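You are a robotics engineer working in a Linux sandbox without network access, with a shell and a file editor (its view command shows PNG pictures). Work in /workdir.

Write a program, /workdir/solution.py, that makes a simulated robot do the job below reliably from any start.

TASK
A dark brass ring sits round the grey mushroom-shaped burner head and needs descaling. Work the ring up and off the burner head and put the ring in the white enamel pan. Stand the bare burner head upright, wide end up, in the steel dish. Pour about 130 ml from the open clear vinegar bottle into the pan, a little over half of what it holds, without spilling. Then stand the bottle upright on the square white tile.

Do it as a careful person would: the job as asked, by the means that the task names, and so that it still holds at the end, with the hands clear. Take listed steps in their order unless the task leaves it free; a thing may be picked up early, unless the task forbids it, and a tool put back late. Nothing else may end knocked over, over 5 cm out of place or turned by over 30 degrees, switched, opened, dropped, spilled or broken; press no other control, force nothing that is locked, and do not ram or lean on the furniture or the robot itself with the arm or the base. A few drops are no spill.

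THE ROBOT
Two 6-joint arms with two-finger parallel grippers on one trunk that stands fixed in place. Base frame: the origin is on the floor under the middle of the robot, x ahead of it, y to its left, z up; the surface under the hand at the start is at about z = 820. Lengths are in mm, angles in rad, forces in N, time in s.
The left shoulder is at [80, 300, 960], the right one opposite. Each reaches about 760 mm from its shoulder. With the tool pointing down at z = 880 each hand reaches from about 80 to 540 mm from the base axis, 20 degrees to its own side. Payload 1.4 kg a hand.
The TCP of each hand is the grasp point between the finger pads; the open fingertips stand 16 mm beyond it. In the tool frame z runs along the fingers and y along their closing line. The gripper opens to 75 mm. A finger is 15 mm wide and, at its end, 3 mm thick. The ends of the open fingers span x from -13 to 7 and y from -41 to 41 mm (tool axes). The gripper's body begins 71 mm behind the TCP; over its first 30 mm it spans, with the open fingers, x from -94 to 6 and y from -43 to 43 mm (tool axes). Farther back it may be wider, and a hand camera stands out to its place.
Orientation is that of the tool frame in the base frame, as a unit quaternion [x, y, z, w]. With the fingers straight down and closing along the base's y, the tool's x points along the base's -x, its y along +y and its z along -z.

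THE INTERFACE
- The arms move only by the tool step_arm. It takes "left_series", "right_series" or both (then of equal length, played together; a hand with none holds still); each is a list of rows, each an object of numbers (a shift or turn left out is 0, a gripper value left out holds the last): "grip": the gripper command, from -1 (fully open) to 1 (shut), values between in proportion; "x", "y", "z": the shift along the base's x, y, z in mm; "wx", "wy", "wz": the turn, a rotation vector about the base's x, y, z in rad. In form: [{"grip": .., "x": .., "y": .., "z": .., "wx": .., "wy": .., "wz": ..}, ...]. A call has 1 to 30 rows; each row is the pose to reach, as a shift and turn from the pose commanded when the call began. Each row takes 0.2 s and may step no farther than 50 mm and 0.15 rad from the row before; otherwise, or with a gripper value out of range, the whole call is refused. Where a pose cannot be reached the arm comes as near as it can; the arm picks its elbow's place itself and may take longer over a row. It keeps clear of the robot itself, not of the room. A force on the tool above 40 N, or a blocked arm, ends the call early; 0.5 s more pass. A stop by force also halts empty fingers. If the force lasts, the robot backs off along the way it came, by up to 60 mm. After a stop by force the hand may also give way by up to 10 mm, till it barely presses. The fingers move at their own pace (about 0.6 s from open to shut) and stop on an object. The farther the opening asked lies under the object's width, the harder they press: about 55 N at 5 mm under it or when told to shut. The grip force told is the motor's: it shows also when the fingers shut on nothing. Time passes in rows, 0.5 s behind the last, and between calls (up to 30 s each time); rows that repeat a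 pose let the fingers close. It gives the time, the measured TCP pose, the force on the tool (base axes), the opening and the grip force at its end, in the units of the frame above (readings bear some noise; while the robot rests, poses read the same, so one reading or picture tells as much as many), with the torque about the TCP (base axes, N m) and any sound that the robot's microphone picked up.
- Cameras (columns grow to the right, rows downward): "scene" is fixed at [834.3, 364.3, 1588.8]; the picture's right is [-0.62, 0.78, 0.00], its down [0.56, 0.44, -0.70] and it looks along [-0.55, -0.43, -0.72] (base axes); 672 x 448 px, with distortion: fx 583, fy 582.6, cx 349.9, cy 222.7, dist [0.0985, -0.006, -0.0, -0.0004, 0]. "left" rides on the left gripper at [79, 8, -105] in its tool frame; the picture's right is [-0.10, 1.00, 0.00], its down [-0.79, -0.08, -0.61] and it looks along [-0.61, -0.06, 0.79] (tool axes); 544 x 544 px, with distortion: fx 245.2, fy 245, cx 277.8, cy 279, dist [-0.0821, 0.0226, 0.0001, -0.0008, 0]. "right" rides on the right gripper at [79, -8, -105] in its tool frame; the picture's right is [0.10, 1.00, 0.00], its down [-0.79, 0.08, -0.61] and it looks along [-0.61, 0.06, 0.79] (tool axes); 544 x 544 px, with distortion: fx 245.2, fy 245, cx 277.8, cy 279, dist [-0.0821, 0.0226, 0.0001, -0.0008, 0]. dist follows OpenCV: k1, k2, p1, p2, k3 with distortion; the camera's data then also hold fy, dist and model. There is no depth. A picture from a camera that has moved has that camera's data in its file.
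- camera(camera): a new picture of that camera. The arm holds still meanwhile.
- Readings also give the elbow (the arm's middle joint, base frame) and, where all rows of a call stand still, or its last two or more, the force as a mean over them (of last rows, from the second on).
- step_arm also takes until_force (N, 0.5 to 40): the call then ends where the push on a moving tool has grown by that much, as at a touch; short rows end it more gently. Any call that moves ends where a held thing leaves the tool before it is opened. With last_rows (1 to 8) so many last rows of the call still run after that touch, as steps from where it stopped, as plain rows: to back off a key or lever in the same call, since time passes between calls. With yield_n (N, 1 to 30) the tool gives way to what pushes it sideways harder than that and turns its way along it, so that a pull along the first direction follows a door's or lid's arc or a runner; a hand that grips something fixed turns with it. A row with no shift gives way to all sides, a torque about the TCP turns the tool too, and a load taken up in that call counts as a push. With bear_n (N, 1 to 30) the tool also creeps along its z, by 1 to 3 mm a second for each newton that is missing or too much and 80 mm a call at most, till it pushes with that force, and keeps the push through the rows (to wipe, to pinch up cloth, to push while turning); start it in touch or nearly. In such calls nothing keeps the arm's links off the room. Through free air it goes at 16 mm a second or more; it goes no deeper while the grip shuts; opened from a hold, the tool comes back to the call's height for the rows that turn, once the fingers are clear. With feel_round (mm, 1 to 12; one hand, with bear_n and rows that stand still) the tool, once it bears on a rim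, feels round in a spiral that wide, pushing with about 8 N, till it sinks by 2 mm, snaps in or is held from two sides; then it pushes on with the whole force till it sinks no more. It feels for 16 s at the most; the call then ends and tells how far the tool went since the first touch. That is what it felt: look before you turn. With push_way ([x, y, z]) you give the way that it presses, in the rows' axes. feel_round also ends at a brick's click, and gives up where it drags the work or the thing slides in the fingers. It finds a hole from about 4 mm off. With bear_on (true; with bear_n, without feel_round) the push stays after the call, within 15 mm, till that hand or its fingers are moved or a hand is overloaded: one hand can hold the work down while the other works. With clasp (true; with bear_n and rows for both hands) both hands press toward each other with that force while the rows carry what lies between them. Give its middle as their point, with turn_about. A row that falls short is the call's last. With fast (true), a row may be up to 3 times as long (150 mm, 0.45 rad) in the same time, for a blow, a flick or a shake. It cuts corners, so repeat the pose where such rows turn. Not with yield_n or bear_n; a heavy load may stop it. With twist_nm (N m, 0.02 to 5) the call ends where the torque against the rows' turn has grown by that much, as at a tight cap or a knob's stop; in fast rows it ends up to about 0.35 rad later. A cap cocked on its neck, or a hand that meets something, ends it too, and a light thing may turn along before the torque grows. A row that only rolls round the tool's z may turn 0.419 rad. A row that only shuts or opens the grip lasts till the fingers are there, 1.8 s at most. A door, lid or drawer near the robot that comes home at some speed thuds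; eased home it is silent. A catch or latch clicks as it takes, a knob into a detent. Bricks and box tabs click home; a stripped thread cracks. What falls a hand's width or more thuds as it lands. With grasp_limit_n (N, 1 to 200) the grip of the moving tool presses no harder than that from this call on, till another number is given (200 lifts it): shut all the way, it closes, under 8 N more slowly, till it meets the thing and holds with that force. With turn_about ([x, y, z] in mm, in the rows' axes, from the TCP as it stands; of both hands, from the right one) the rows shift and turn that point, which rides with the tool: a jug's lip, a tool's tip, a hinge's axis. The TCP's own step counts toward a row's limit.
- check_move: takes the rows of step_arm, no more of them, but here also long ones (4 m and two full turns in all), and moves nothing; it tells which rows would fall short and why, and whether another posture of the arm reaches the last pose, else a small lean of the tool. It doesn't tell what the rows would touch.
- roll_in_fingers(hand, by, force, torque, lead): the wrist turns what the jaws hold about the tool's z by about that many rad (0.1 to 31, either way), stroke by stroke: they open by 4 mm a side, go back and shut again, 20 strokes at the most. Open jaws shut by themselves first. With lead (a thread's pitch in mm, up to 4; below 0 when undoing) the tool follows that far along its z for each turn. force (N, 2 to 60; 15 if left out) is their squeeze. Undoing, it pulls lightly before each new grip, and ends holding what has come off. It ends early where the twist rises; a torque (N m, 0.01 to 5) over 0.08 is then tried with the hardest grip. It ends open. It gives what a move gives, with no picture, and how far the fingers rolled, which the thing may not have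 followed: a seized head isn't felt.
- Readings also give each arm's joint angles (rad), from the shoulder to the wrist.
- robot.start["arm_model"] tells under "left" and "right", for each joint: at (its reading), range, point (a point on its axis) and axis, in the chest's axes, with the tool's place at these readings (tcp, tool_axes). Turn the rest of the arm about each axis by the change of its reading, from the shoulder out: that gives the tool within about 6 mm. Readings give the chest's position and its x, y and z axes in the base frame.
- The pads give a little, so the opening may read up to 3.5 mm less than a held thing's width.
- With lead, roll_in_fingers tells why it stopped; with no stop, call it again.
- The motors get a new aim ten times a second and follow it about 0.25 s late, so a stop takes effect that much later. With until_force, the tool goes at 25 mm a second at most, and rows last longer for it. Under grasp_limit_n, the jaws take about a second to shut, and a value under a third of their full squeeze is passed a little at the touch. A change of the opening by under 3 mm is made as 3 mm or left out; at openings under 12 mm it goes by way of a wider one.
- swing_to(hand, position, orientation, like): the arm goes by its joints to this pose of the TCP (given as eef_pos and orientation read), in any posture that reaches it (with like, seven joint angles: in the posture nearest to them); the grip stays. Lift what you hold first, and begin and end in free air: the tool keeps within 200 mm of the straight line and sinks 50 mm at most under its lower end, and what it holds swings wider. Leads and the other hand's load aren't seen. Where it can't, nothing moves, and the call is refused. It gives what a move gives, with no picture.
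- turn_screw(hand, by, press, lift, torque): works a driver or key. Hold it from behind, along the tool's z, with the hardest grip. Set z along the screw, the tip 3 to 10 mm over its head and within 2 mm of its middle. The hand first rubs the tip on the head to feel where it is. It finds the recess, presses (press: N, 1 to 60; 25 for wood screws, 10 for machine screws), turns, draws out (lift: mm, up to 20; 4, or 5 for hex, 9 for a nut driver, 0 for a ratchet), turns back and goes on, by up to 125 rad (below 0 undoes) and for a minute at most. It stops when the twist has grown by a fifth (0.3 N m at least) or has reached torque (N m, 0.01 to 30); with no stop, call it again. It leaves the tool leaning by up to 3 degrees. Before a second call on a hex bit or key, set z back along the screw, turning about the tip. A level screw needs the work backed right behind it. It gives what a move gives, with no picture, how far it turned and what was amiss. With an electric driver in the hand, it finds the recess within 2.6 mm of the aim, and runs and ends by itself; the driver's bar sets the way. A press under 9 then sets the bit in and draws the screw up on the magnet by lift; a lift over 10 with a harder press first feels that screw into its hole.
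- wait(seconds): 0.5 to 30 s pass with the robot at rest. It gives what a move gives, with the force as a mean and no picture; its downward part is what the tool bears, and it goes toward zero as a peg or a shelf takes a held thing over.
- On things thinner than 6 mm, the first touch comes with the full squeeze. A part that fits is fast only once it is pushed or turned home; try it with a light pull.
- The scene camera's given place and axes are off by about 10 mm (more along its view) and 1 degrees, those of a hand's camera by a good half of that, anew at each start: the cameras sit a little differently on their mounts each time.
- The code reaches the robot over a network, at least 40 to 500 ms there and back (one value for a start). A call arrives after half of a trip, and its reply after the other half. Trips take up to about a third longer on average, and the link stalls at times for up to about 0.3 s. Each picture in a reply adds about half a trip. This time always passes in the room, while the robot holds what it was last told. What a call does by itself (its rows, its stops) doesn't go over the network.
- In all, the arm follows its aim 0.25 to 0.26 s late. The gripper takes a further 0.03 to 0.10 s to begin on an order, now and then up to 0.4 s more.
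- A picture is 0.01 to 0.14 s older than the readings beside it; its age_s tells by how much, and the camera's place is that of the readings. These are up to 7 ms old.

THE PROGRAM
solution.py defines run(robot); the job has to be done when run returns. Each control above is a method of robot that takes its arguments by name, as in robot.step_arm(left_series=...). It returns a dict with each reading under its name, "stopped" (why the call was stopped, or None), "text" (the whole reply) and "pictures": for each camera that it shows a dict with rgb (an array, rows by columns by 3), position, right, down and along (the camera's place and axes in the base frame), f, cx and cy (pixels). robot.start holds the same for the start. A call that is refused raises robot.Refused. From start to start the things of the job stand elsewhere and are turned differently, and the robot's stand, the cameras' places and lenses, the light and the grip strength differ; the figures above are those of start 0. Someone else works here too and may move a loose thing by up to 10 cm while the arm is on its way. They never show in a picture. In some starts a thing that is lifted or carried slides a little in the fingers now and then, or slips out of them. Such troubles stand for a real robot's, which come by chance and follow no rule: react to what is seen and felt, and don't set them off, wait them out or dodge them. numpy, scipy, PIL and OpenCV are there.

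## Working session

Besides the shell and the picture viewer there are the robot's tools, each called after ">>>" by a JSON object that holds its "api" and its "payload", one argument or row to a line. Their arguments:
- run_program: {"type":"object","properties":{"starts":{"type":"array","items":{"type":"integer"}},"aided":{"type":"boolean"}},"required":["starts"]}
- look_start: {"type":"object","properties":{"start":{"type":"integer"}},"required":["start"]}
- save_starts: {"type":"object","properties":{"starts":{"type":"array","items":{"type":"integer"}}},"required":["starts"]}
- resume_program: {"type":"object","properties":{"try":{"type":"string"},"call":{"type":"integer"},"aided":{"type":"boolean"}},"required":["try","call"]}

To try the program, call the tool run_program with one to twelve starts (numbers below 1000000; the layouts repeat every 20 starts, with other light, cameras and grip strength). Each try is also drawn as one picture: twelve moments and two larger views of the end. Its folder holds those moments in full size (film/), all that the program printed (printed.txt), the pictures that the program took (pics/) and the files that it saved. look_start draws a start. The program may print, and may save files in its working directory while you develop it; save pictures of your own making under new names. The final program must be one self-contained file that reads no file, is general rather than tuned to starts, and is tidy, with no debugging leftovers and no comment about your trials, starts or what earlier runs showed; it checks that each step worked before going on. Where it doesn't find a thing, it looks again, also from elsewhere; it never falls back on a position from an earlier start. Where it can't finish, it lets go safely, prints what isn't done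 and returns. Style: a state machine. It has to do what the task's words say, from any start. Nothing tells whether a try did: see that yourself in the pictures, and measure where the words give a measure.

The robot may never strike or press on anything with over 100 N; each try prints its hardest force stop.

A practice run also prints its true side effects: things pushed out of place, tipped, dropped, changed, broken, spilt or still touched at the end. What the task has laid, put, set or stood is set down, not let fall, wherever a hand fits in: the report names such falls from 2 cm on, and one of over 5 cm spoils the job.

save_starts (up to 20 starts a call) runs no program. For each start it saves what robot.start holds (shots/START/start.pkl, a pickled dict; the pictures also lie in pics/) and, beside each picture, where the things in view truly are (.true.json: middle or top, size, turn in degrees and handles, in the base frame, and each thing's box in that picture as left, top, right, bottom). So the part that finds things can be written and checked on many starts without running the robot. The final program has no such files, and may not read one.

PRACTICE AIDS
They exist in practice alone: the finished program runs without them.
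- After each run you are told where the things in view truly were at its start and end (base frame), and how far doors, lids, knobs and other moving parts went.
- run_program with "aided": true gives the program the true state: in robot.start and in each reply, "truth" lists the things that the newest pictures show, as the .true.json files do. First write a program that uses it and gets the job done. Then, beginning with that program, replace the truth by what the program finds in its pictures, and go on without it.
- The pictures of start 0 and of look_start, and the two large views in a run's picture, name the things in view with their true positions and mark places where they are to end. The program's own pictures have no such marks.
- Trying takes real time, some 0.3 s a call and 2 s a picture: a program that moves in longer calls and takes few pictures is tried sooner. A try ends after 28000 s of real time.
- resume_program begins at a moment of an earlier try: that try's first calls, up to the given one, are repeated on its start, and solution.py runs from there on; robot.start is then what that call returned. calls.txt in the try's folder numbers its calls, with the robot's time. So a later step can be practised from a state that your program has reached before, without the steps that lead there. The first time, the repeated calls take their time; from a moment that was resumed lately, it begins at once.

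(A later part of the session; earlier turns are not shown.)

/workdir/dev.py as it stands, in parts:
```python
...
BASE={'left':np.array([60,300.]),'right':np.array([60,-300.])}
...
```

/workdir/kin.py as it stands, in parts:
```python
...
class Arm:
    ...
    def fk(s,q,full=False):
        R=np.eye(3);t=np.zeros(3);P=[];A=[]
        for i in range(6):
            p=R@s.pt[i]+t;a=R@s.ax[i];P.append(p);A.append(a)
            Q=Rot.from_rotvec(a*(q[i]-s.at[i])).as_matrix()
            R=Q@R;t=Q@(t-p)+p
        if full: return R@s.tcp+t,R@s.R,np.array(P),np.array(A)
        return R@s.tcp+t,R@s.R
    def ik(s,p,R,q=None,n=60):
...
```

```bash
cd /workdir; cat runs/003_start1/solution.py; cat runs/003_start1/printed.txt | head -120; cat ana4.py ana5.py ana6.py
```

```text
import sys; sys.path.insert(0,'/workdir')
from dev import *
def run(robot):
    d=Dev(robot)
    b=d.T('brass collar'); bt=d.T('vinegar bottle'); pan=d.T('enamel soaking pan'); dish=d.T('steel parts dish'); tile=d.T('glue drip tile')
    def at(h,o,back,z,pit,two=True,**kw):
        az=azim(h,o);R=toolR(az,np.radians(pit)); t=np.r_[o[:2]-back*np.array([np.cos(az),np.sin(az)]),z]
        r=d.move(h,t,R,**kw)
        if two: r=d.move(h,t,R)
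        return r
    def show(*n):
        for k in n: t=d.truth[k];print('   ',k,t['centre'],t['tilt'],t['foot_top_z'],[ (a,b) for a,b in t.items() if a not in('name','centre','size','yaw','tilt','foot_top_z')])
    for h in('left','right'):
        p,R=d.pose(h); d.move(h,p+[-30,0,70])
    h='left'
    at(h,b,70,920,45);at(h,b,65,850,45);d.pic(h,'pre ring')
    at(h,b,0,846,45,step=10);d.pic(h,'at ring');show('brass collar')
    d.grip(h,1,grasp_limit_n=25);d.pic(h,'grip ring');show('brass collar')
    at(h,b,0,925,45,step=10);d.pic(h,'lifted');show('brass collar','stove burner head')
    at(h,pan,15,925,45);d.pic(h,'over pan');show('brass collar')
    at(h,pan,15,848,45,two=False,step=8,until_force=6);d.pic(h,'in pan');show('brass collar')
    d.grip(h,-1);show('brass collar')
    at(h,pan,30,925,45,step=15);d.pic(h,'out');show('brass collar')
    at(h,b,60,920,45);at(h,b,60,868,45);d.pic(h,'pre head')
    at(h,b,0,866,45,step=10);d.grip(h,1);d.pic(h,'head');show('stove burner head')
    at(h,b,0,935,45);d.pic(h,'head up');show('stove burner head')
    at(h,dish,0,935,45);d.pic(h,'over dish')
    at(h,dish,0,860,45,two=False,step=8,until_force=6);d.pic(h,'in dish');show('stove burner head')
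    d.grip(h,-1);at(h,dish,30,950,45,step=15);d.pic(h,'out');show('stove burner head')
    at(h,pan,130,930,65);d.pic(h,'watch')
    h='right'
    at(h,bt,100,930,25);at(h,bt,60,905,20);d.pic(h,'pre bottle')
    at(h,bt,0,905,20,step=10);d.pic(h,'at bottle');d.grip(h,1);d.pic(h,'bottle');show('vinegar bottle')
    at(h,bt,0,960,20,step=10);d.pic(h,'up');show('vinegar bottle')
    az=azim(h,pan)-0.12;u=np.array([np.cos(az),np.sin(az),0]);v=np.array([-u[1],u[0],0]);R0=toolR(az,np.radians(20))
    def tilt(a,zm):
        Q=Rot.from_rotvec(-u*np.radians(a)).as_matrix()
        m=np.r_[pan[:2],zm]-25*v
        d.move(h,m-Q@[0,0,90],Q@R0,step=20,astep=.05)
    tilt(0,1070);tilt(30,1045);d.pic(h,'30');tilt(50,1005);d.pic(h,'50');tilt(60,985)
    for a in (66,70,74,78,81,84,87,90):
        tilt(a,975-(a-66)*1.);rep=d.note(robot.wait(seconds=1));d.pic(h,str(a));d.pic('left',str(a));d.pic('scene',str(a));show('vinegar bottle')
        rep=d.note(robot.wait(seconds=3));print(rep['right_force'],rep['right_torque'],[l for l in rep['text'].split('\n') if 'sound' in l])
    tilt(60,985);tilt(30,1045);tilt(0,1070);d.pic(h,'after');d.pic('left','after')
    at(h,tile,0,960,20);d.pic(h,'over tile')
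    at(h,tile,0,900,20,two=False,step=8,until_force=8);d.pic(h,'on tile');show('vinegar bottle')
    d.grip(h,-1);at(h,tile,70,925,20,step=15);d.pic(h,'end');show('vinegar bottle','enamel soaking pan')
    d.pic('scene')
    d.save()
left -> [363.8 299.6 960.9] err [-0.4  0.  -5. ] [-0.1  0.7  0. ] F [-0.3, -0.1, -2.0] w 75.0 t 1.2 
right -> [ 368.2 -303.3  954.5] err [-1.7  0.1 -4.4] [ 0.   0.9 -0. ] F [-1.6, -0.2, -3.4] w 75.0 t 2.5 
left -> [442.2  39.4 920. ] err [ 0.1  0.4 11. ] [-0.8 -0.4  0.2] F [-2.3, 2.2, 1.4] w 75.0 t 5.1 
left -> [442.2  39.4 920. ] err [ 0.2  0.6 -0.2] [-0.2 -0.  -0.2] F [0.4, -0.8, 2.0] w 75.0 t 6.0 
left -> [446.3  36.6 850. ] err [ 1.1 -0.8  0.7] [ 0.  -0.2  0.1] F [-1.8, 0.8, 3.5] w 75.0 t 7.2 
left -> [446.3  36.6 850. ] err [ 0.7 -0.7 -0.6] [ 0.  -0.2  0.1] F [0.3, -0.2, 2.6] w 75.0 t 8.1 
left -> [500.   0. 846.] err [-2.5  0.7 -1.7] [-0.  -0.5  0.2] F [-5.3, 3.4, 1.0] w 75.0 t 10.3 
left -> [500.   0. 846.] err [-0.2 -0.1 -0.5] [ 0.1  0.3 -0.2] F [-4.3, 3.1, -0.3] w 75.0 t 11.1 
    brass collar [502.0, -8.0, 837.0] 0 [820.0, 855.0] []
left grip 1 67.7 24.1 [-3.7, 2.4, 0.9] 
    brass collar [500.0, -10.0, 838.0] 0 [820.0, 855.0] []
left -> [500.   0. 925.] err [ -2.8   1.8 -16.6] [ 1.   1.7 -0. ] F [1.5, -1.2, -3.1] w 67.5 t 15.2 
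left -> [500.   0. 925.] err [ 0.  -0.  -0.9] [ 0.1  0.3 -0.1] F [4.8, -3.8, -2.6] w 67.5 t 16.1 
    brass collar [500.0, -10.0, 915.0] 1 [897.0, 933.0] []
    stove burner head [498.0, -1.0, 845.0] 0 [820.0, 870.0] []
left -> [616.6  16.8 925. ] err [ 1.1 -2.1 17.5] [-0.8 -1.6 -0.2] F [-8.8, 3.5, -2.0] w 67.5 t 17.7 
left -> [616.6  16.8 925. ] err [ 0.3 -0.1  1.7] [ 0.1 -0.4  0.2] F [-2.1, 0.5, 0.3] w 67.5 t 18.6 
    brass collar [617.0, 8.0, 918.0] 2 [899.0, 937.0] []
left -> [616.6  16.8 848. ] err [-0.9  0.6 78.3] [0.3 0.1 0.2] F [-4.4, 2.0, -1.7] w 67.5 t 19.8 stopped in row 1 (left hand): the force on the tool changed by as much as was asked; the commanded pose now lies on the row's line, as far along as the tool got
    brass collar [615.0, 8.0, 917.0] 1 [899.0, 935.0] []
left grip -1 75.0 0.0 [-4.4, 3.4, -1.6] 
    brass collar [617.0, 8.0, 841.0] 0 [824.0, 859.0] []
left -> [603.3  23.6 925. ] err [  0.4   0.1 -15.3] [0.8 1.1 0. ] F [-3.2, 1.3, -2.0] w 75.0 t 22.1 
left -> [603.3  23.6 925. ] err [ 1.2 -0.8  3.1] [-0.2 -0.2 -0.2] F [-1.4, -0.2, -3.1] w 75.0 t 22.9 
    brass collar [617.0, 8.0, 841.0] 0 [824.0, 859.0] []
left -> [450.4  33.8 920. ] err [2.8 1.2 6.6] [-0.5 -0.3  0.3] F [5.6, -4.6, 0.5] w 75.0 t 25.1 
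left -> [450.4  33.8 920. ] err [-1.1  1.5  0.1] [-0. -0.  0.] F [-1.5, 0.6, -0.7] w 75.0 t 25.9 
left -> [450.4  33.8 868. ] err [ 0.3 -1.2  9.6] [-0.5 -0.8  0. ] F [1.0, 0.1, 2.0] w 75.0 t 27.0 
left -> [450.4  33.8 868. ] err [ 0.2 -1.3 -0.4] [-0.2 -0.2 -0. ] F [1.0, 0.1, 3.5] w 75.0 t 27.8 
left -> [500.   0. 866.] err [-1.7  0.3 -1.7] [-0.2 -0.2  0.2] F [-5.4, 3.9, 0.8] w 75.0 t 29.9 
left -> [500.   0. 866.] err [ 0.4 -0.7  1.2] [ 0.  -0.1 -0.2] F [-4.2, 3.2, 0.2] w 75.0 t 30.7 
left grip 1 46.1 22.8 [-2.2, 2.5, -0.4] 
    stove burner head [495.0, -5.0, 845.0] 0 [820.0, 870.0] []
left -> [500.   0. 935.] err [ -4.6   3.8 -20.7] [ 1.8  2.3 -0.3] F [0.0, -0.3, -5.6] w 46.1 t 34.4 
left -> [500.   0. 935.] err [ 0.  -0.4 -3. ] [ 0.3  0.7 -0.1] F [8.0, -4.6, -1.0] w 46.1 t 35.4 
    stove burner head [493.0, -6.0, 909.0] 1 [884.0, 935.0] []
left -> [564. 201. 935.] err [-1.9 -2.2  4.1] [-0.2 -0.4  0.2] F [5.2, -1.6, -1.9] w 46.1 t 37.8 
left -> [564. 201. 935.] err [-0.9 -1.7  4.6] [-0.2 -0.6  0.1] F [0.5, -0.7, -0.5] w 46.1 t 38.7 
left -> [564. 201. 860.] err [-3.9 -1.2 76.8] [-0.   0.4 -0.1] F [-0.2, 0.3, 0.2] w 46.1 t 40.0 stopped in row 2 (left hand): the force on the tool changed by as much as was asked; the commanded pose now lies on the row's line, as far along as the tool got
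    stove burner head [555.0, 196.0, 915.0] 1 [890.0, 941.0] []
left grip -1 75.0 0.0 [1.2, -0.4, 0.1] 
left -> [534.6 206.8 950. ] err [ 4.3 -1.  -0.6] [-0.3 -0.6 -0. ] F [5.3, -0.9, 0.6] w 75.0 t 42.7 
left -> [534.6 206.8 950. ] err [-0.4 -0.3 -1.9] [-0.   0.1  0.1] F [0.5, -1.0, -1.3] w 75.0 t 43.5 
    stove burner head [554.0, 196.0, 859.0] 0 [834.0, 884.0] []
left -> [514.1  68.9 930. ] err [-3.3  2.9  7.7] [ 0.2 -0.5  0. ] F [-11.0, 5.7, -4.0] w 75.0 t 45.4 
left -> [514.1  68.9 930. ] err [-0.3  0.3 -0.5] [0.3 0.2 0. ] F [-5.8, 4.3, -2.7] w 75.0 t 46.2 
right -> [ 474.9 -180.6  930. ] err [ 0.7 -1.2  4.1] [ 0.2 -0.3 -0.3] F [0.5, -0.6, 2.5] w 75.0 t 49.5 
right -> [ 474.9 -180.6  930. ] err [0.4 0.5 0.6] [-0.1 -0.2  0.1] F [-3.4, -2.3, 1.5] w 75.0 t 50.3 
right -> [ 513.3 -169.6  905. ] err [-3.8 -0.8 -4.4] [-0.4  0.8  0. ] F [-4.8, -2.0, 1.7] w 75.0 t 51.4 
right -> [ 513.3 -169.6  905. ] err [-0.   0.5 -0.8] [-0.1 -0.  -0. ] F [-3.8, -1.0, 0.9] w 75.0 t 52.2 
right -> [ 571. -153.  905.] err [2.2 0.5 3.6] [ 0.1 -0.8 -0. ] F [-4.5, -1.3, 0.8] w 75.0 t 54.3 
right -> [ 571. -153.  905.] err [ 0.8 -0.1  0.5] [ 0. -0. -0.] F [-2.3, -1.5, -0.1] w 75.0 t 55.1 
right grip 1 61.1 49.8 [-1.0, -0.8, -0.4] 
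    vinegar bottle [572.0, -157.0, 908.0] 0 [820.0, 995.0] []
right -> [ 571. -153.  960.] err [-11.2  -2.6 -35.4] [-1.4  5.6  0.1] F [-2.1, -0.7, -5.7] w 61.1 t 58.6 
right -> [ 571. -153.  960.] err [-0.9 -0.9 -6.1] [-0.2  1.1 -0.1] F [0.6, 0.5, -5.6] w 61.1 t 59.6 
    vinegar bottle [571.0, -158.0, 954.0] 1 [866.0, 1043.0] []
right -> [639.2 -13.2 980. ] err [ 4.7 -1.1 14.2] [ 0.6 -2.3  0.3] F [-8.4, -5.7, -3.2] w 61.1 t 62.1 
right -> [655.8 -55.1 967.1] err [0.5 2.4 4.2] [0.5 0.7 2.3] F [0.1, 0.6, -0.6] w 61.1 t 64.9 
right -> [664.7 -77.3 947.1] err [2.6 0.3 0.4] [ 0.3 -0.2  1.2] F [1.0, 0.2, -2.5] w 61.1 t 67.4 
right -> [668.  -85.7 940. ] err [ 0.3  0.2 -0.7] [-0.2  0.2  0.7] F [-6.8, -5.2, 0.7] w 61.1 t 69.0 
right -> [669.6 -89.6 938.4] err [1.  1.3 1.4] [ 0.2 -0.1  0.5] F [-0.3, 0.5, -1.1] w 61.1 t 70.3 
    vinegar bottle [674.0, -83.0, 932.0] 67 [858.0, 1006.0] []
[0.9, 0.0, -0.8] [0.05, 0.11, 0.03] []
right -> [670.5 -91.8 940.2] err [0.3 0.5 0.1] [-0.4  0.   0.3] F [-3.4, -3.0, -0.8] w 61.1 t 77.2 
    vinegar bottle [675.0, -85.0, 931.0] 71 [863.0, 1000.0] []
[-0.3, -1.3, -0.6] [0.04, 0.08, 0.05] []
right -> [671.2 -93.6 942.2] err [0.4 0.3 1.3] [ 0.2 -0.3  0.2] F [4.9, 1.7, -1.6] w 61.1 t 84.2 
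    vinegar bottle [675.0, -87.0, 933.0] 75 [869.0, 997.0] []
[0.6, 0.5, -0.8] [0.05, 0.11, 0.04] []
right -> [671.7 -95.  944.3] err [-0.2  0.4 -1.9] [-0.2  0.1  0.3] F [-6.0, -4.4, 0.5] w 61.1 t 91.4 
    vinegar bottle [676.0, -88.0, 932.0] 79 [874.0, 991.0] []
[-1.1, -0.9, -0.7] [0.06, 0.06, 0.03] []
right -> [672.  -95.8 945.9] err [ 0.2 -1.  -0.8] [ 0.2  0.2 -0. ] F [-1.7, -0.5, -0.1] w 61.1 t 98.1 
    vinegar bottle [676.0, -88.0, 934.0] 82 [879.0, 989.0] []
[-3.0, -1.2, -0.4] [0.02, 0.05, -0.02] []
right -> [672.3 -96.4 947.6] err [0.2 0.1 0.4] [-0.   0.3  0.2] F [-1.8, -1.6, -0.1] w 61.1 t 105.0 
    vinegar bottle [677.0, -88.0, 937.0] 85 [886.0, 987.0] []
[-2.0, -2.5, 0.2] [-0.02, 0.1, 0.01] []
right -> [672.4 -96.8 949.3] err [0.5 0.3 1.3] [ 0.  -0.6  0.2] F [-4.6, -1.8, 0.2] w 61.1 t 112.0 
    vinegar bottle [678.0, -88.0, 939.0] 89 [893.0, 984.0] []
[-2.9, -2.2, -0.1] [-0.02, 0.14, -0.03] []
right -> [672.5 -96.9 951. ] err [0.5 0.4 7.3] [ 0.2 -1.   0.3] F [-3.2, -1.6, -0.3] w 61.1 t 118.9 
    vinegar bottle [678.0, -88.0, 946.0] 92 [900.0, 992.0] []
[-2.5, -1.8, 0.0] [-0.01, 0.11, 0.02] []
right -> [668.  -85.7 940. ] err [ -3.1  -2.6 -14.4] [-1.1  1.1 -1.4] F [0.0, 0.6, -4.2] w 61.0 t 127.6 
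right -> [655.8 -55.1 967.1] err [-0.1  1.1 -2.1] [-0.3  0.7 -1.9] F [-0.3, 0.0, -4.3] w 61.0 t 130.4 
right -> [639.2 -13.2 980. ] err [-0.2  1.7 -0.8] [-0.5  0.3 -1.6] F [1.3, 1.5, -3.2] w 61.0 t 133.3 
right -> [ 453. -113.  960.] err [ 35.7 -20.   35.4] [  2.9  -6.  -10.3] F [0.9, -0.2, -1.1] w 61.0 t 136.3 stopped in row 8 (left hand): the arm was blocked (hand on the other arm); the commanded pose is now the measured one
right -> [ 453. -113.  960.] err [ 16.  -11.3  17.1] [ 1.1 -2.9 -4. ] F [5.5, -2.6, 1.3] w 61.0 t 137.6 
right -> [ 453. -113.  900.] err [ 12.5 -15.1  65.8] [ 0.8 -2.1 -4.4] F [-0.4, -1.6, -2.2] w 61.0 t 139.3 stopped in row 3 (right hand): the force on the tool changed by as much as was asked (hand on the other arm); the commanded pose now lies on the row's line, as far along as the tool got
    vinegar bottle [466.0, -134.0, 965.0] 2 [876.0, 1054.0] []
right grip -1 74.9 0.1 [0.7, -0.4, -0.9] 
right -> [ 389.8 -143.1  925. ] err [3.3 5.8 6.8] [ 0.9 -0.8  0.6] F [5.3, 0.8, 0.0] w 75.0 t 142.3 
right -> [ 389.8 -143.1  925. ] err [-1.1  3.   1.7] [-0.  -0.3  1.1] F [3.4, 2.2, -3.1] w 75.0 t 143.3 
    vinegar bottle [472.0, -134.0, 913.0] 0 [826.0, 1001.0] []
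    enamel soaking pan [630.0, 10.0, 848.0] 0 [820.0, 875.0] []
import pickle,time
from vis import *
import vis
np.set_printoptions(precision=2,suppress=True,linewidth=160)
PARTS['head']=[[(18.,0.),(18.,5.)],[(8.,5.),(8.,38.)],[(24.,38.),(24.,48.)]]
PARTS['dish']=[[(58.,0.),(73.,42.)]]
V=[]
for s in (1,3,6,12):
    rec,st,tr=pickle.load(open(f'runs/004_start{s}/rec.pkl','rb'));L=pickle.load(open(f'runs/004_start{s}/log.pkl','rb'))
    T=true_things(tr)
    for i,(t,c,r,l) in enumerate(L):
        if t=='grip' or c=='scene':continue
        v=View(r['pictures'][c]);v.nom=(v.p,v.R);crude_mask(v);align(v,T);v._maps={};V.append((v,T,s,i,c,l))
L=pickle.load(open('runs/003_start1/log.pkl','rb'));rec,st,tr=pickle.load(open(f'runs/004_start1/rec.pkl','rb'))
for t,c,r,l in L:
    if t in('lifted','pre head','head','pre bottle','at bottle') or t=='out' and l['clock']>40:
        T=[x for x in true_things(tr) if x.name!='ring']
        for x in T:
            if x.name=='head': x.p=np.array([554,196,834.]) if t=='out' else np.array([495,-5,820.]) if t=='head' else np.array([498,-1,820.])
        if c=='right':T=[x for x in T if x.name!='head']
        v=View(r['pictures'][c]);v.nom=(v.p,v.R);crude_mask(v);align(v,T);V.append((v,T,1,t,c,l))
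keys=[(n,p,k,j) for n in PARTS for p,prof in enumerate(PARTS[n]) for k in range(len(prof)) for j in(0,1)]
ix={k:i for i,k in enumerate(keys)}
for it in range(5):
    H=np.zeros((len(keys),)*2);g=np.zeros(len(keys));B=[]
    for v,T,*_ in V:
        res=refine(v,T,(5,3) if it<2 else (3,2.5));P,N,r=res['P'],res['N'],res['r'];w=res['w']/(1+(r/.7)**2)
        f=lambda x,P=P:((v.pixels((P-v.p-x[3:])@v.R@turn(x[:3])))*N).sum(1)
        f0=f(np.zeros(6));h=np.array([1e-4]*3+[.02]*3);Jc=np.stack([(f(np.eye(6)[k]*h)-f0)/h[k] for k in range(6)],1)
        Lc=np.array([t[1] for t in res['tags']]);o=unit(Lc*[1,1,0])
        dr=(f(np.zeros(6),P+.1*o)-f0)/.1;dz=(f(np.zeros(6),P+[0,0,.1])-f0)/.1
        J=np.zeros((len(P),len(keys)));bright=np.zeros(len(P))
        for i,(th,l,tag) in enumerate(res['tags']):
            if th.name=='tile' or th.name=='pan' and tag[1]==1:bright[i]=1
            if th.name=='tile':continue
            p,k,fr=int(tag[0]),int(tag[1]),tag[2]
            for kk,a in((k,1-fr),(k+1,fr)):
                if a>0:J[i,ix[th.name,p,kk,0]]=a*dr[i];J[i,ix[th.name,p,kk,1]]=a*dz[i]
        Jc=np.c_[Jc,bright];A=Jc.T@(Jc*w[:,None])+1e-4*np.eye(7);C=Jc.T@(J*w[:,None]);Ai=np.linalg.inv(A)
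        H+=J.T@(J*w[:,None])-C.T@Ai@C;g+=J.T@(w*r)-C.T@Ai@(Jc.T@(w*r));B.append(-(Ai@(Jc.T@(w*r)))[6])
    x=-np.linalg.solve(H+2*np.eye(len(keys)),g)
    for (n,p,k,j),d in zip(keys,x):
        a=list(PARTS[n][p][k]);a[j]=round(float(a[j]+d),2);PARTS[n][p][k]=tuple(a)
    if it in(2,4):print(PARTS)
print(np.array(B))
print('sd',dict(zip(keys,np.sqrt(np.diag(np.linalg.inv(H+2*np.eye(len(keys))))).round(2).tolist())).values())
pickle.dump([(s,i,c,*v.nom,v.p,v.R,l) for v,T,s,i,c,l in V if not refine(v,T,(3,2.5)) is None],open('v/poses.pkl','wb'))
ims=[draw(v,T,3)[y:y+480,x:x+600] for (v,T,s,i,c,l) in V for t,x,y in [('lifted',500,60),('pre head',520,480),('out',480,100),('pre bottle',540,380),('pre bottle',540,720),('head',500,380)] if i==t]
cv2.imwrite('v/a.png',np.vstack([np.hstack(ims[:3]),np.hstack(ims[3:])]))
import pickle
from vis import *
from kin import Arm
from scipy.optimize import least_squares
np.set_printoptions(precision=1,suppress=True,linewidth=160)
D=pickle.load(open('v/poses.pkl','rb'))
for s in (1,3,6,12):
    rec,st,tr=pickle.load(open(f'runs/004_start{s}/rec.pkl','rb'))
    for h in('left','right'):
        a=Arm(st['arm_model'][h],st['chest position'])
        O=[d for d in D if d[0]==s and d[2]==h and isinstance(d[1],int)]
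        def res(x,joint):
            out=[]
            for _,i,c,p0,R0,p1,R1,l in O:
                q=np.array(l[h+'_joint angles'])[a.k];pa,Ra=a.fk(q);pb,Rb=a.fk(q+x[6:]*joint)
                Q=Rb@Ra.T;p=pb+Q@(p0-pa);R=Q@R0
                p=p+R@x[3:6];R=R@turn(x[:3])
                # error of a point 200 mm ahead of the camera, and of the direction
                out.append(np.r_[np.degrees(rotvec(R.T@R1))*3,(p1+R1[:,2]*200-p-R[:,2]*200)@R])
            return np.array(out)
        for joint in(0,1):
            x=least_squares(lambda x:np.r_[res(x,joint).ravel(),x[:3]/.02,x[3:6]/4,x[6:]/.02],np.zeros(12),loss='soft_l1').x
            r=res(x,joint);print(s,h,joint,'rms deg',np.sqrt((r[:,:3]**2).mean(0))/3,'mm',np.sqrt((r[:,3:]**2).mean(0)),'| rot',np.degrees(x[:3]),'t',x[3:6],'dq',np.degrees(x[6:]) if joint else '')
import pickle
from vis import *
from scipy.optimize import least_squares
np.set_printoptions(precision=1,suppress=True,linewidth=160)
def toolview(pic,l,c,rgb=None):
    v=View(dict(pic,rgb=pic['rgb'] if rgb is None else rgb));p=np.array(l[c+'_eef_pos']);R=Rot.from_quat(l[c+'_orientation']).as_matrix()
    v.p=(v.p-p)@R;v.R=R.T@v.R;v.nom=(v.p,v.R);v.w=l[c+'_grip_width'];return v
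G=[]
for s in (3,1,6,12):
    L=pickle.load(open(f'runs/004_start{s}/log.pkl','rb'))
    for h in('left','right'):
        X=[(t,r,l) for t,c,r,l in L if c==h]
        m=np.mean([r['pictures'][h]['rgb'] for t,r,l in X if t!='grip'],0).astype(np.uint8)
        G.append([toolview(X[0][1]['pictures'][h],X[0][2],h,m)]+[toolview(r['pictures'][h],l,h) for t,r,l in X if t=='grip' and 10<l[h+'_grip_width']<60])
print([ (g[0].p,g[0].f) for g in G[:4]], G[0][0].R.round(4).tolist())
for s in range(20):
    st=pickle.load(open(f'shots/{s}/start.pkl','rb'))
    for h in('left','right'):G.append([toolview(st['pictures'][h],st,h)])
v=G[0][0]
A=np.array([(108,355),(185,282),(207,251.5),(210.5,252),(215,266),(215,380)]);B=np.array([(444,324),(370,267),(346.5,240),(343,240.5),(342,258),(357,365)])
F=np.array([(7,25,-45),(7,7,-3),(7,3,16),(6,0,16),(-8,0,13),(-50,0,-45.)])
def pts(F,w,n=(8,5,1,3,14)):
    P=np.vstack([a+np.outer((np.arange(k)+.5)/k,b-a) for a,b,k in zip(F,F[1:],n)]);T=np.vstack([np.tile(unit(b-a),(k,1)) for a,b,k in zip(F,F[1:],n)])
    P=P+[0,w/2,0];return np.vstack([P,P*[1,-1,1]]),np.vstack([T,-T*[1,-1,1]])
def r0(x):
    F=x[:18].reshape(6,3);Q=F+[0,37.5,0]
    return np.r_[(v.project(Q+x[18:])[:5]-B[:5]).ravel(),(v.project(Q*[1,-1,1]+x[18:])-A).ravel(),(F-F0)[:,0]*.02,(F-F0)[:,2]*.02,F[3:,1]*5,x[18:]*.1,(F[2,2]-16)*5]
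F0=F;x=least_squares(r0,np.r_[F.ravel(),0,0,0]).x;F=x[:18].reshape(6,3);print(F,x[18:])
def setcam(v,x): v.p=v.nom[0]+x[3:];v.R=v.nom[1]@turn(x[:3])
def normals(v,F):
    P,T=pts(F,v.w);uv=v.project(P);t=unit(v.project(P+.3*T)-uv);return P,uv,np.c_[-t[:,1],t[:,0]]
X=np.zeros((len(G),6));rng=np.random.default_rng(0)
for i,g in enumerate(G):
    v=g[0];P,uv,n=normals(v,F);W=v.weights('pan',-n);S=rng.normal(0,1,(4000,3))*5
    for blur,k in((3,1),(2,.6),(1,.3),(1,.1)):
        sc=np.einsum('snk,nk->s',v.at(v.maps(blur),v.pixels((P-v.p-S[:,None])@v.R)),W);S=np.repeat(S[np.argsort(-sc)[:10]],50,0);S0=S[0].copy();S=S+rng.normal(0,k,S.shape)
    X[i,3:]=S0;v._maps={}
for it in range(5):
    O=[]
    for i,g in enumerate(G):
        for v in g:
            setcam(v,X[i]);P,uv,n=normals(v,F);d,e=v.match('pan',uv,-n,4 if it<2 else 2.5);O.append((i,v,uv-n*d[:,None],n,e/np.sqrt(e**2+.04**2)))
    def res(x):
        Fx=x[:18].reshape(6,3);Xx=x[18:].reshape(-1,6);out=[]
        for i,v,U,n,w in O:
            setcam(v,Xx[i]);out.append(((v.project(pts(Fx,v.w)[0])-U)*n).sum(1)*w/.5)
        r=np.concatenate(out);r=r/(1+(r/2)**2)**.25
        return np.r_[r,(Xx/([.008]*3+[4]*3)).ravel(),(Fx-F).ravel()*.3]
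    x=least_squares(res,np.r_[F.ravel(),X.ravel()],x_scale=np.r_[[1]*18,([.005]*3+[1]*3)*len(G)],max_nfev=4).x;F=x[:18].reshape(6,3);X=x[18:].reshape(-1,6)
    if it==4:print(F,np.median(abs(res(x))))
print('mean',X[8:,3:].mean(0),'sd',X[8:,3:].std(0),np.degrees(X[:,:3]).std(0));print(np.c_[np.degrees(X[:8,:3]),X[:8,3:]]);print(X[[10,11,14,15,20,21,32,33],3:])
```

View /workdir/runs/003_start1/film.png

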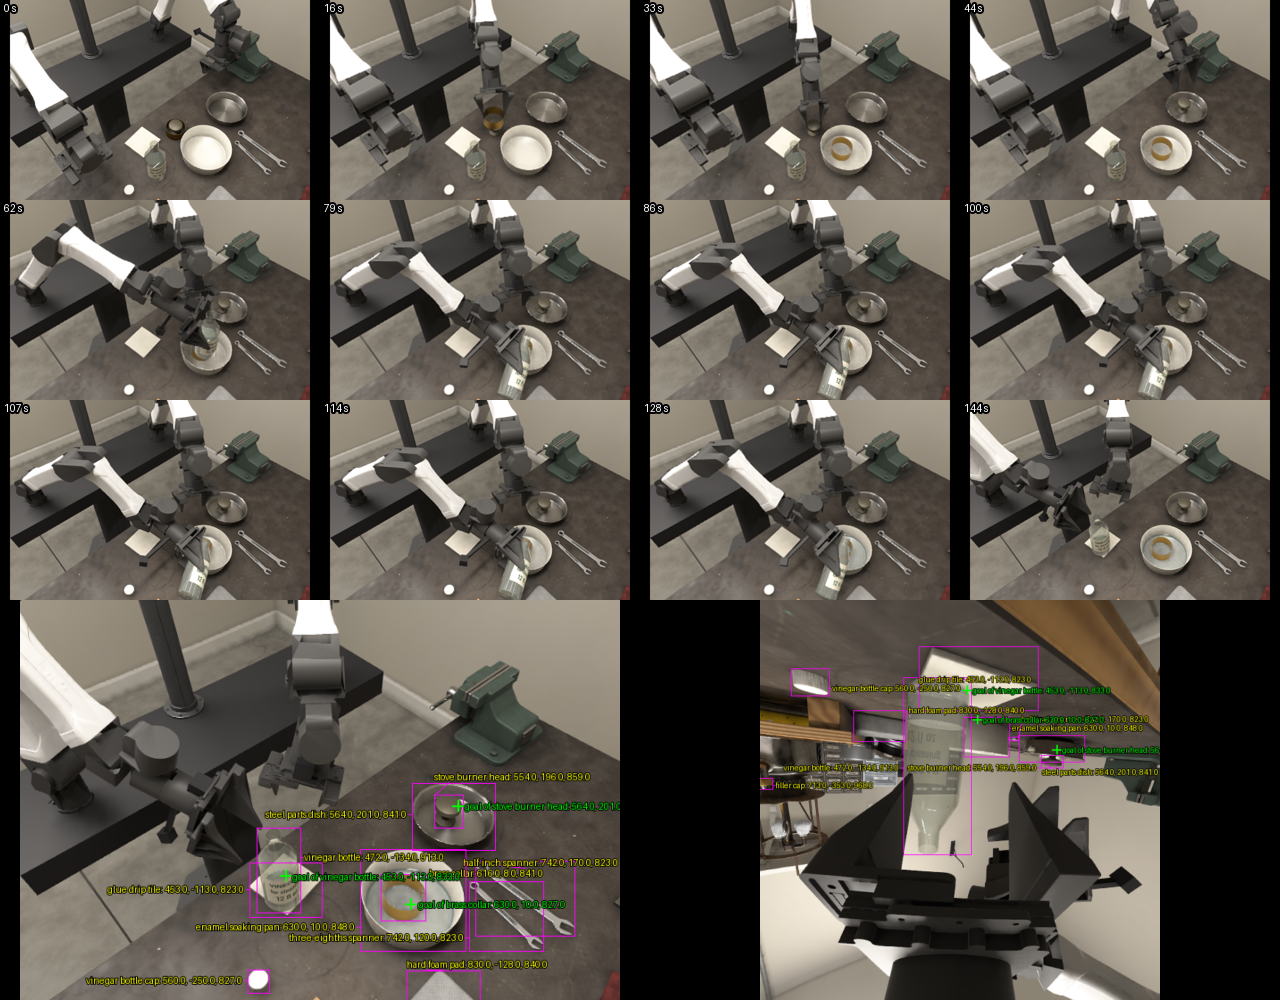

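```bash
cd /workdir; cat > layouts.py <<'E'
import json,pickle,numpy as np
NAMES={'brass collar':'ring','stove burner head':'head','enamel soaking pan':'pan','steel parts dish':'dish','vinegar bottle':'bottle','glue drip tile':'tile','vinegar bottle cap':'cap'}
def truth(s):
    T={}
    for c in ['left','right','scene']:
        for t in json.load(open(f'/workdir/shots/{s}/pics/000_{c}.true.json'))['things']: T[NAMES.get(t['name'],t['name'])]=t
    return T
if __name__=='__main__':
    for s in range(20):
        T=truth(s);b=np.array(T['ring']['centre'][:2]) if 'ring' in T else np.array(T['head']['centre'][:2])
        st=pickle.load(open(f'shots/{s}/start.pkl','rb'))
        print(s,b,*[f"{n}{(np.array(T[n]['centre'][:2])-b).astype(int).tolist()}" for n in('pan','dish','bottle','tile','cap') if n in T],np.round(st['chest position']),np.round(st['pictures']['scene']['position']))
    T=truth(1);b=np.array(T['ring']['centre'])*[1,1,0]
    for n,t in T.items(): print(n,np.array(t['centre'])-b,t['size'],t.get('yaw'))
    st=pickle.load(open(f'shots/1/start.pkl','rb'));print(st['arm_model']['right'])
E
python layouts.py; ls runs/003_start1/pics | head -80 | tr '\n' ' '
```

```text
0 [500.   0.] pan[130, 10] dish[-36, 202] bottle[-48, -110] tile[-57, -213] cap[60, -250] [ -0.   0. 960.] [ 834.  364. 1589.]
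1 [500.   0.] pan[130, 10] dish[64, 201] bottle[71, -153] tile[-47, -113] cap[60, -250] [  0.   0. 960.] [ 848. -360. 1570.]
2 [500.   0.] pan[130, 10] dish[5, 202] bottle[82, -169] tile[-27, -273] cap[60, -250] [  0.   0. 960.] [1032. -435. 1413.]
3 [550.   0.] pan[130, 10] dish[-56, 136] bottle[30, -161] tile[-82, -185] cap[60, -250] [ -0.  -0. 960.] [ 913. -454. 1480.]
4 [550.   0.] pan[130, 10] dish[66, 201] bottle[91, -172] tile[-52, -222] cap[60, -250] [ -0.   0. 960.] [1013.  -66. 1604.]
5 [550.   0.] pan[130, 10] dish[8, 209] bottle[29, -163] tile[-84, -130] cap[60, -250] [ -0.   0. 960.] [ 276. -406. 1644.]
6 [500.  50.] pan[130, 10] dish[30, 170] bottle[80, -161] tile[-79, -223] cap[60, -250] [  0.   0. 960.] [1124.  -31. 1380.]
7 [450. -50.] pan[130, 10] dish[-61, 135] bottle[87, -163] tile[-39, -239] cap[60, -250] [  0.   0. 960.] [ 128.  455. 1615.]
8 [550. -50.] pan[130, 10] dish[42, 187] bottle[70, -153] tile[-44, -194] cap[60, -250] [  0.  -0. 960.] [ 260.  508. 1610.]
9 [ 550. -100.] pan[130, 10] dish[-58, 124] bottle[105, -136] tile[-64, -191] cap[60, -250] [  0.  -0. 960.] [ 901. -586. 1474.]
10 [500.   0.] pan[130, 10] dish[-11, 186] bottle[101, -164] tile[-78, -264] cap[60, -250] [  0.   0. 960.] [ 522.  493. 1636.]
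11 [450.   0.] pan[130, 10] dish[1, 207] bottle[123, -129] tile[-75, -160] cap[60, -250] [  0.   0. 960.] [1035.  623. 1683.]
12 [450.   0.] pan[130, 10] dish[30, 199] bottle[73, -168] tile[-83, -210] cap[60, -250] [  0.  -0. 960.] [ 792.  259. 1637.]
13 [550. -50.] pan[130, 10] dish[-5, 205] bottle[71, -126] tile[-60, -227] cap[60, -250] [ -0.   0. 960.] [ 668.  619. 1524.]
14 [500. -50.] pan[130, 10] dish[-48, 187] bottle[101, -182] tile[-59, -148] cap[60, -250] [  0.   0. 960.] [1034. -214. 1480.]
15 [ 500. -100.] pan[130, 10] dish[-60, 197] bottle[112, -130] tile[-39, -223] cap[60, -250] [ -0.   0. 960.] [1046.   16. 1538.]
16 [500.   0.] pan[130, 10] dish[-58, 188] bottle[69, -167] tile[-82, -162] cap[60, -250] [  0.  -0. 960.] [ 933.  167. 1577.]
17 [500. -50.] pan[130, 10] dish[31, 201] bottle[99, -118] tile[-57, -133] cap[60, -250] [ -0.  -0. 960.] [ 829.  404. 1553.]
18 [ 550. -100.] pan[130, 10] dish[-59, 164] bottle[78, -186] tile[-87, -203] cap[60, -250] [ -0.  -0. 960.] [1073.  369. 1453.]
19 [450. -50.] pan[130, 10] dish[-1, 210] bottle[54, -151] tile[-66, -214] cap[60, -250] [ -0.  -0. 960.] [ 837.  141. 1671.]
ring [  0.   0. 837.] [70.0, 67.0, 35.0] -90.0
pan [130.  10. 848.] [164.0, 160.0, 55.0] -90.0
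head [  0.   0. 845.] [48.0, 48.0, 50.0] -90.0
dish [ 64. 201. 841.] [150.0, 146.0, 42.0] 173.0
bottle [  71. -153.  907.] [62.0, 62.0, 175.0] 160.0
tile [ -47. -113.  823.] [90.0, 90.0, 6.0] 99.0
cap [  60. -250.  827.] [30.0, 30.0, 14.0] -90.0
000_left.json 000_left.png 000_right.json 000_right.png 000_scene.json 000_scene.png 008_left.json 008_left.png 012_left.json 012_left.png 014_left.json 014_left.png 018_left.json 018_left.png 021_left.json 021_left.png 023_left.json 023_left.png 028_left.json 028_left.png 034_left.json 034_left.png 039_left.json 039_left.png 042_left.json 042_left.png 046_left.json 046_left.png 048_left.json 048_left.png 052_left.json 052_left.png 056_left.json 056_left.png 062_right.json 062_right.png 066_right.json 066_right.png 068_right.json 068_right.png 071_right.json 071_right.png 075_right.json 075_right.png 078_right.json 078_right.png 082_right.json 082_right.png 083_left.json 083_left.png 084_scene.json 084_scene.png 089_right.json 089_right.png 090_left.json 090_left.png 091_scene.json 091_scene.png 096_right.json 096_right.png 097_left.json 097_left.png 098_scene.json 098_scene.png 103_right.json 103_right.png 104_left.json 104_left.png 105_scene.json 105_scene.png 110_right.json 110_right.png 111_left.json 111_left.png 112_scene.json 112_scene.png 117_right.json 117_right.png 118_left.json 118_left.png Traceback (most recent call last):
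  File "/workdir/layouts.py", line 14, in <module>
    for n,t in T.items(): print(n,np.array(t['centre'])-b,t['size'],t.get('yaw'))
                                                          ~^^^^^^^^
KeyError: 'size'
```

```bash
cd /workdir; python - <<'E'
import pickle,cv2,numpy as np
L=pickle.load(open('runs/003_start1/log.pkl','rb'))
ims=[]
for t,c,r,l in L:
    if (t,c) in [('pre ring','left'),('lifted','left'),('over pan','left'),('head up','left'),('pre bottle','right'),('up','right'),('84','right'),('90','left'),('after','left')]:
        im=r['pictures'][c]['rgb'][...,::-1].copy()[:400];cv2.putText(im,t+' '+c,(3,14),0,.5,(0,255,255),1);ims.append(im)
cv2.imwrite('v/a.png',np.vstack([np.hstack(ims[i:i+3]) for i in (0,3,6)]))
E
```

```text
(no output)
```

View /workdir/v/a.png

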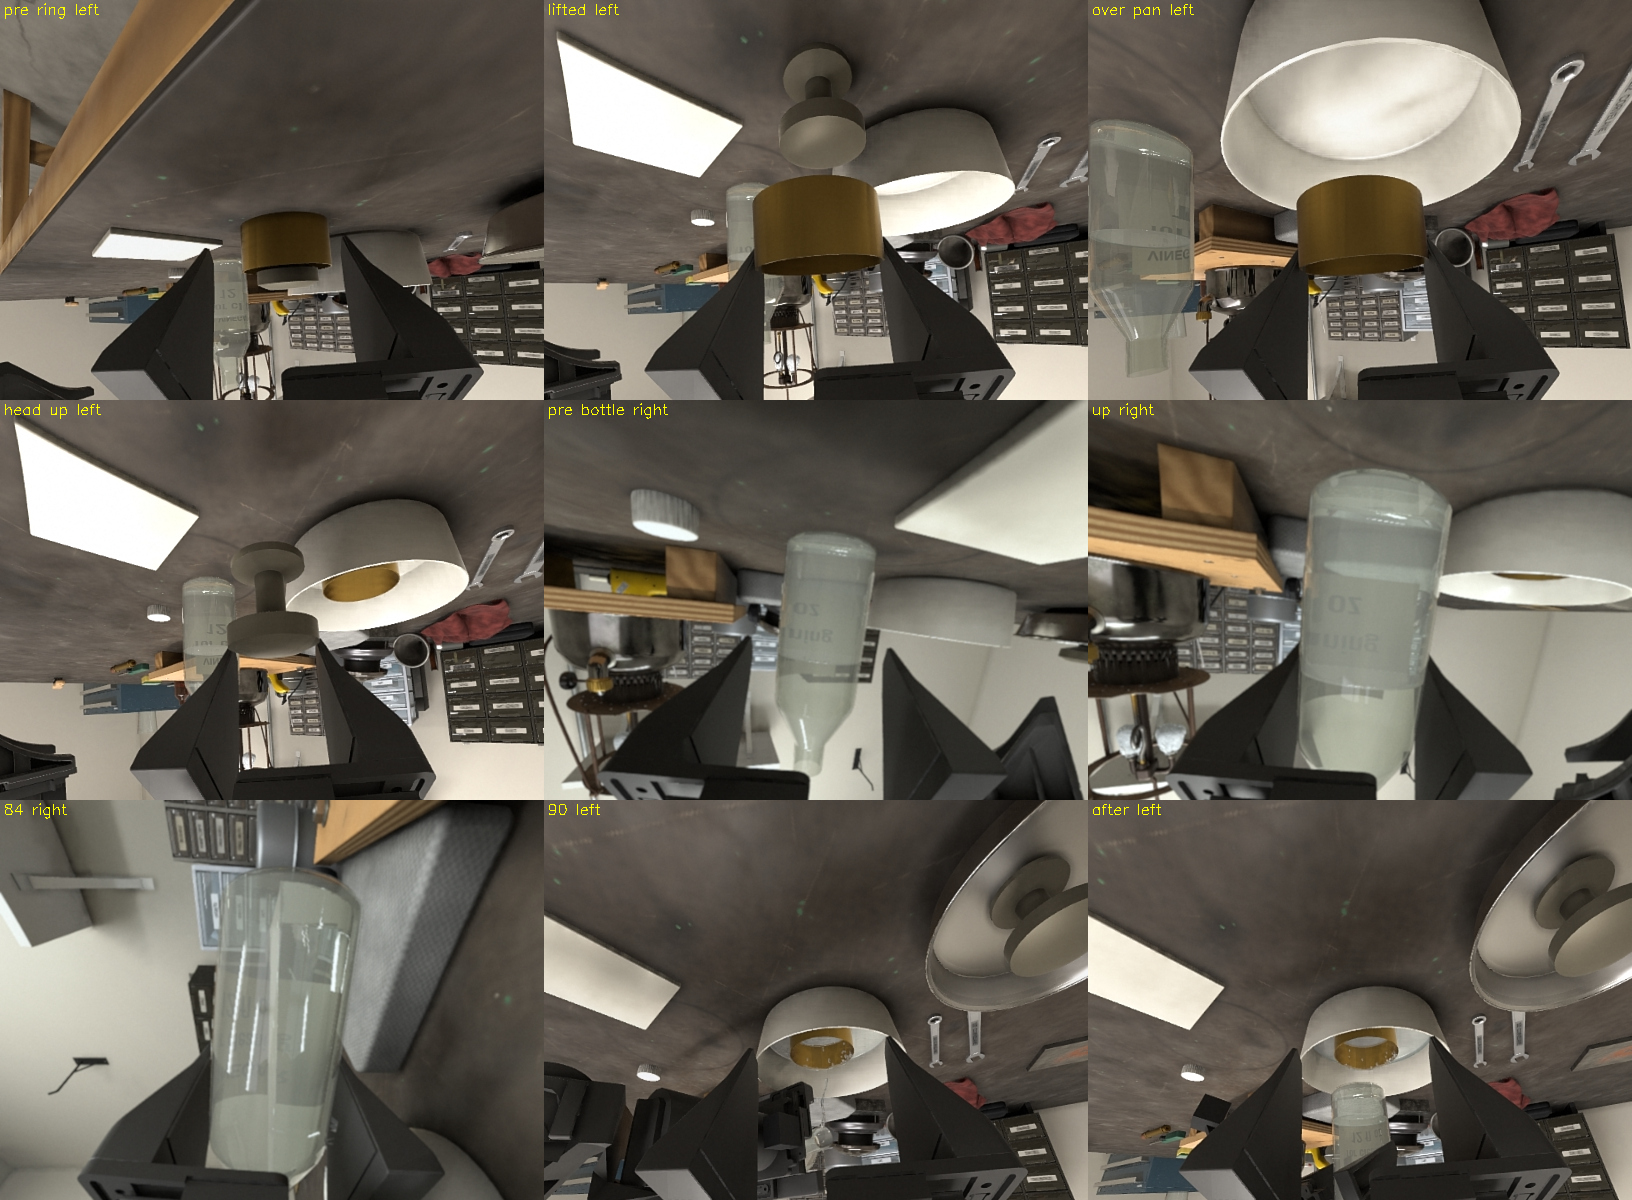

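```bash
cd /workdir; cat > ana7.py <<'E'
import pickle
from dev import *
np.set_printoptions(precision=2,suppress=True,linewidth=160)
for s in (1,3,6,12):
    rec,st,tr=pickle.load(open(f'runs/004_start{s}/rec.pkl','rb'))
    for h in BASE:
        a=Arm(st['arm_model'][h],st['chest position']);E=[];T=[]
        for hh,p,R,rep in rec:
            if hh!=h:continue
            q=np.array(rep[h+'_joint angles'])[a.k];qc,_=a.ik(p,R,q)
            p0,R0,P,A=a.fk(q,True);J=np.vstack([np.cross(A,p0-P).T/1000,A.T])
            T.append(J.T@np.r_[rep[h+'_force'],rep[h+'_torque']]);E.append(qc-q)
        E=np.array(E);T=np.array(T)
        f=[np.polyfit(E[:,j],T[:,j],1) for j in range(6)]
        print(s,h,'K',-np.array(f)[:,0],'corr',np.array([np.corrcoef(E[:,j],T[:,j])[0,1] for j in range(6)]),'d',np.degrees(np.percentile(E,85,0)-np.percentile(E,15,0))/2)
print(st['arm_model']['right'])
from layouts import truth
import json
for s in (1,):
    print(json.load(open(f'shots/{s}/pics/000_scene.true.json'))['things'])
E
python ana7.py
```

```text
1 left K [ 41.7  -17.87 171.11  31.33 -10.07   5.32] corr [-0.48  0.26 -0.82 -0.23  0.49 -0.44] d [0.22 0.48 0.39 0.4  0.33 0.25]
1 right K [ 68.98 -12.46  92.5  -27.39 -12.01  12.39] corr [-0.73  0.28 -0.75  0.25  0.41 -0.75] d [0.23 0.48 0.47 0.32 0.32 0.29]
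3 left K [ 34.05 -20.06 115.08   0.72  -6.89  10.41] corr [-0.61  0.35 -0.8  -0.01  0.48 -0.77] d [0.21 0.51 0.52 0.4  0.41 0.33]
3 right K [ 51.25  -5.18 127.18 -36.38  -2.84   8.86] corr [-0.56  0.07 -0.77  0.29  0.13 -0.57] d [0.22 0.52 0.46 0.4  0.41 0.31]
6 left K [ 51.49 -15.36 104.21 -18.98 -11.01  10.45] corr [-0.69  0.2  -0.75  0.21  0.51 -0.74] d [0.26 0.49 0.51 0.49 0.42 0.32]
6 right K [ 51.19 -17.46 123.82 -68.84  -5.32   9.08] corr [-0.67  0.26 -0.79  0.53  0.17 -0.61] d [0.25 0.5  0.47 0.39 0.23 0.26]
12 left K [ 43.13  -7.29 119.55 -13.41  -9.85  10.17] corr [-0.54  0.09 -0.79  0.1   0.41 -0.63] d [0.2  0.44 0.54 0.36 0.31 0.19]
12 right K [ 70.57 -23.76 138.85 -61.56  -8.87   7.79] corr [-0.8   0.35 -0.79  0.41  0.43 -0.56] d [0.22 0.5  0.41 0.35 0.35 0.3 ]
{'at': [0.00506, 0.46792, 0.0, 1.62769, 1.04406, 1.5776, -0.00419], 'range': [[-2.58309, 3.01942], [-1.53589, 2.05949], [0.0, 0.0], [0.03491, 3.05433], [-1.53589, 1.53589], [0.03491, 3.10669], [-2.05949, 2.05949]], 'point': [[60.0, -300.0, -40.9], [80.0, -299.9, 0.0], [80.0, -299.9, 0.0], [199.1, -299.3, 235.6], [441.2, -298.0, 164.8], [480.8, -297.8, 90.9], [441.4, -298.3, 55.5]], 'axis': [[0.0, 0.0, 1.0], [-0.0051, 1.0, 0.0], [0.0, 0.0, 0.0], [-0.0051, 1.0, 0.0], [-0.0051, 1.0, 0.0], [-1.0, -0.0051, -0.002], [0.002, -0.0068, -1.0]], 'slides': [False, False, False, False, False, False, False], 'tcp': [397.6, -299.6, -75.6], 'tool_axes': [[-1.0, -0.0094, -0.0019], [-0.0094, 0.9999, -0.0068], [0.002, -0.0068, -1.0]]}
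[{'name': 'brass collar', 'centre': [500.0, 0.0, 837.0], 'size': [70.0, 67.0, 35.0], 'yaw': -90.0, 'tilt': 0, 'foot_top_z': [820.0, 855.0], 'box': [348, 266, 393, 314]}, {'name': 'enamel soaking pan', 'centre': [630.0, 10.0, 848.0], 'size': [164.0, 160.0, 55.0], 'yaw': -90.0, 'tilt': 0, 'foot_top_z': [820.0, 875.0], 'box': [381, 280, 498, 393]}, {'name': 'stove burner head', 'centre': [500.0, 0.0, 845.0], 'size': [48.0, 48.0, 50.0], 'yaw': -90.0, 'tilt': 0, 'foot_top_z': [820.0, 870.0], 'box': [356, 267, 386, 301]}, {'name': 'steel parts dish', 'centre': [564.0, 201.0, 841.0], 'size': [150.0, 146.0, 42.0], 'yaw': 173.0, 'tilt': 0, 'foot_top_z': [820.0, 862.0], 'box': [439, 205, 532, 280]}, {'name': 'vinegar bottle', 'centre': [571.0, -153.0, 907.0], 'size': [62.0, 62.0, 175.0], 'yaw': 160.0, 'tilt': 0, 'foot_top_z': [820.0, 995.0], 'box': [301, 314, 349, 408]}, {'name': 'glue drip tile', 'centre': [453.0, -113.0, 823.0], 'size': [90.0, 90.0, 6.0], 'yaw': 99.0, 'tilt': 0, 'foot_top_z': [820.0, 826.0], 'box': [257, 283, 338, 355]}, {'name': 'vinegar bottle cap', 'centre': [560.0, -250.0, 827.0], 'size': [30.0, 30.0, 14.0], 'yaw': -90.0, 'tilt': 0, 'foot_top_z': [820.0, 834.0], 'box': [255, 414, 279, 440]}, {'name': 'vice jaw', 'centre': [418.0, 480.0, 890.0], 'moves': 'slides', 'axis': [-1.0, 0.0, 0.0], 'now': 0.0, 'shut_open': [0.0, 80.0], 'box': [492, 67, 580, 163]}, {'name': 'vice screw bar', 'centre': [343.0, 480.0, 866.0], 'handles': [[341.0, 480.0, 866.0]], 'moves': 'turns', 'axis': [-1.0, 0.0, 0.0], 'pivot': [359.0, 480.0, 866.0], 'now': 0.0, 'shut_open': [0.0, 200.0]}, {'name': 'half-inch spanner', 'centre': [742.0, 170.0, 823.0], 'size': [182.0, 27.0, 6.0], 'yaw': 1.0, 'tilt': 0, 'foot_top_z': [820.0, 826.0], 'box': [510, 292, 621, 376]}, {'name': 'three-eighths spanner',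 'centre': [742.0, 120.0, 823.0], 'size': [146.0, 20.0, 5.0], 'yaw': -6.0, 'tilt': 0, 'foot_top_z': [820.0, 825.0], 'box': [503, 315, 586, 393]}, {'name': 'pressure lantern', 'centre': [790.0, -350.0, 1052.0], 'size': [151.0, 171.0, 334.0], 'yaw': -90.0, 'tilt': 0, 'foot_top_z': [885.0, 1219.0]}, {'name': 'plywood work stand', 'centre': [800.0, -369.0, 852.0], 'size': [340.0, 260.0, 65.0], 'yaw': -84.0, 'tilt': 0, 'foot_top_z': [820.0, 885.0], 'box': [324, 444, 341, 453]}, {'name': 'lantern bail', 'centre': [820.0, -392.0, 1003.0], 'handles': [[836.0, -419.0, 918.0]], 'moves': 'turns', 'axis': [-0.89, -0.46, 0.0], 'pivot': [800.0, -350.0, 1122.0], 'now': -0.0, 'shut_open': [0.0, 160.0]}]
```

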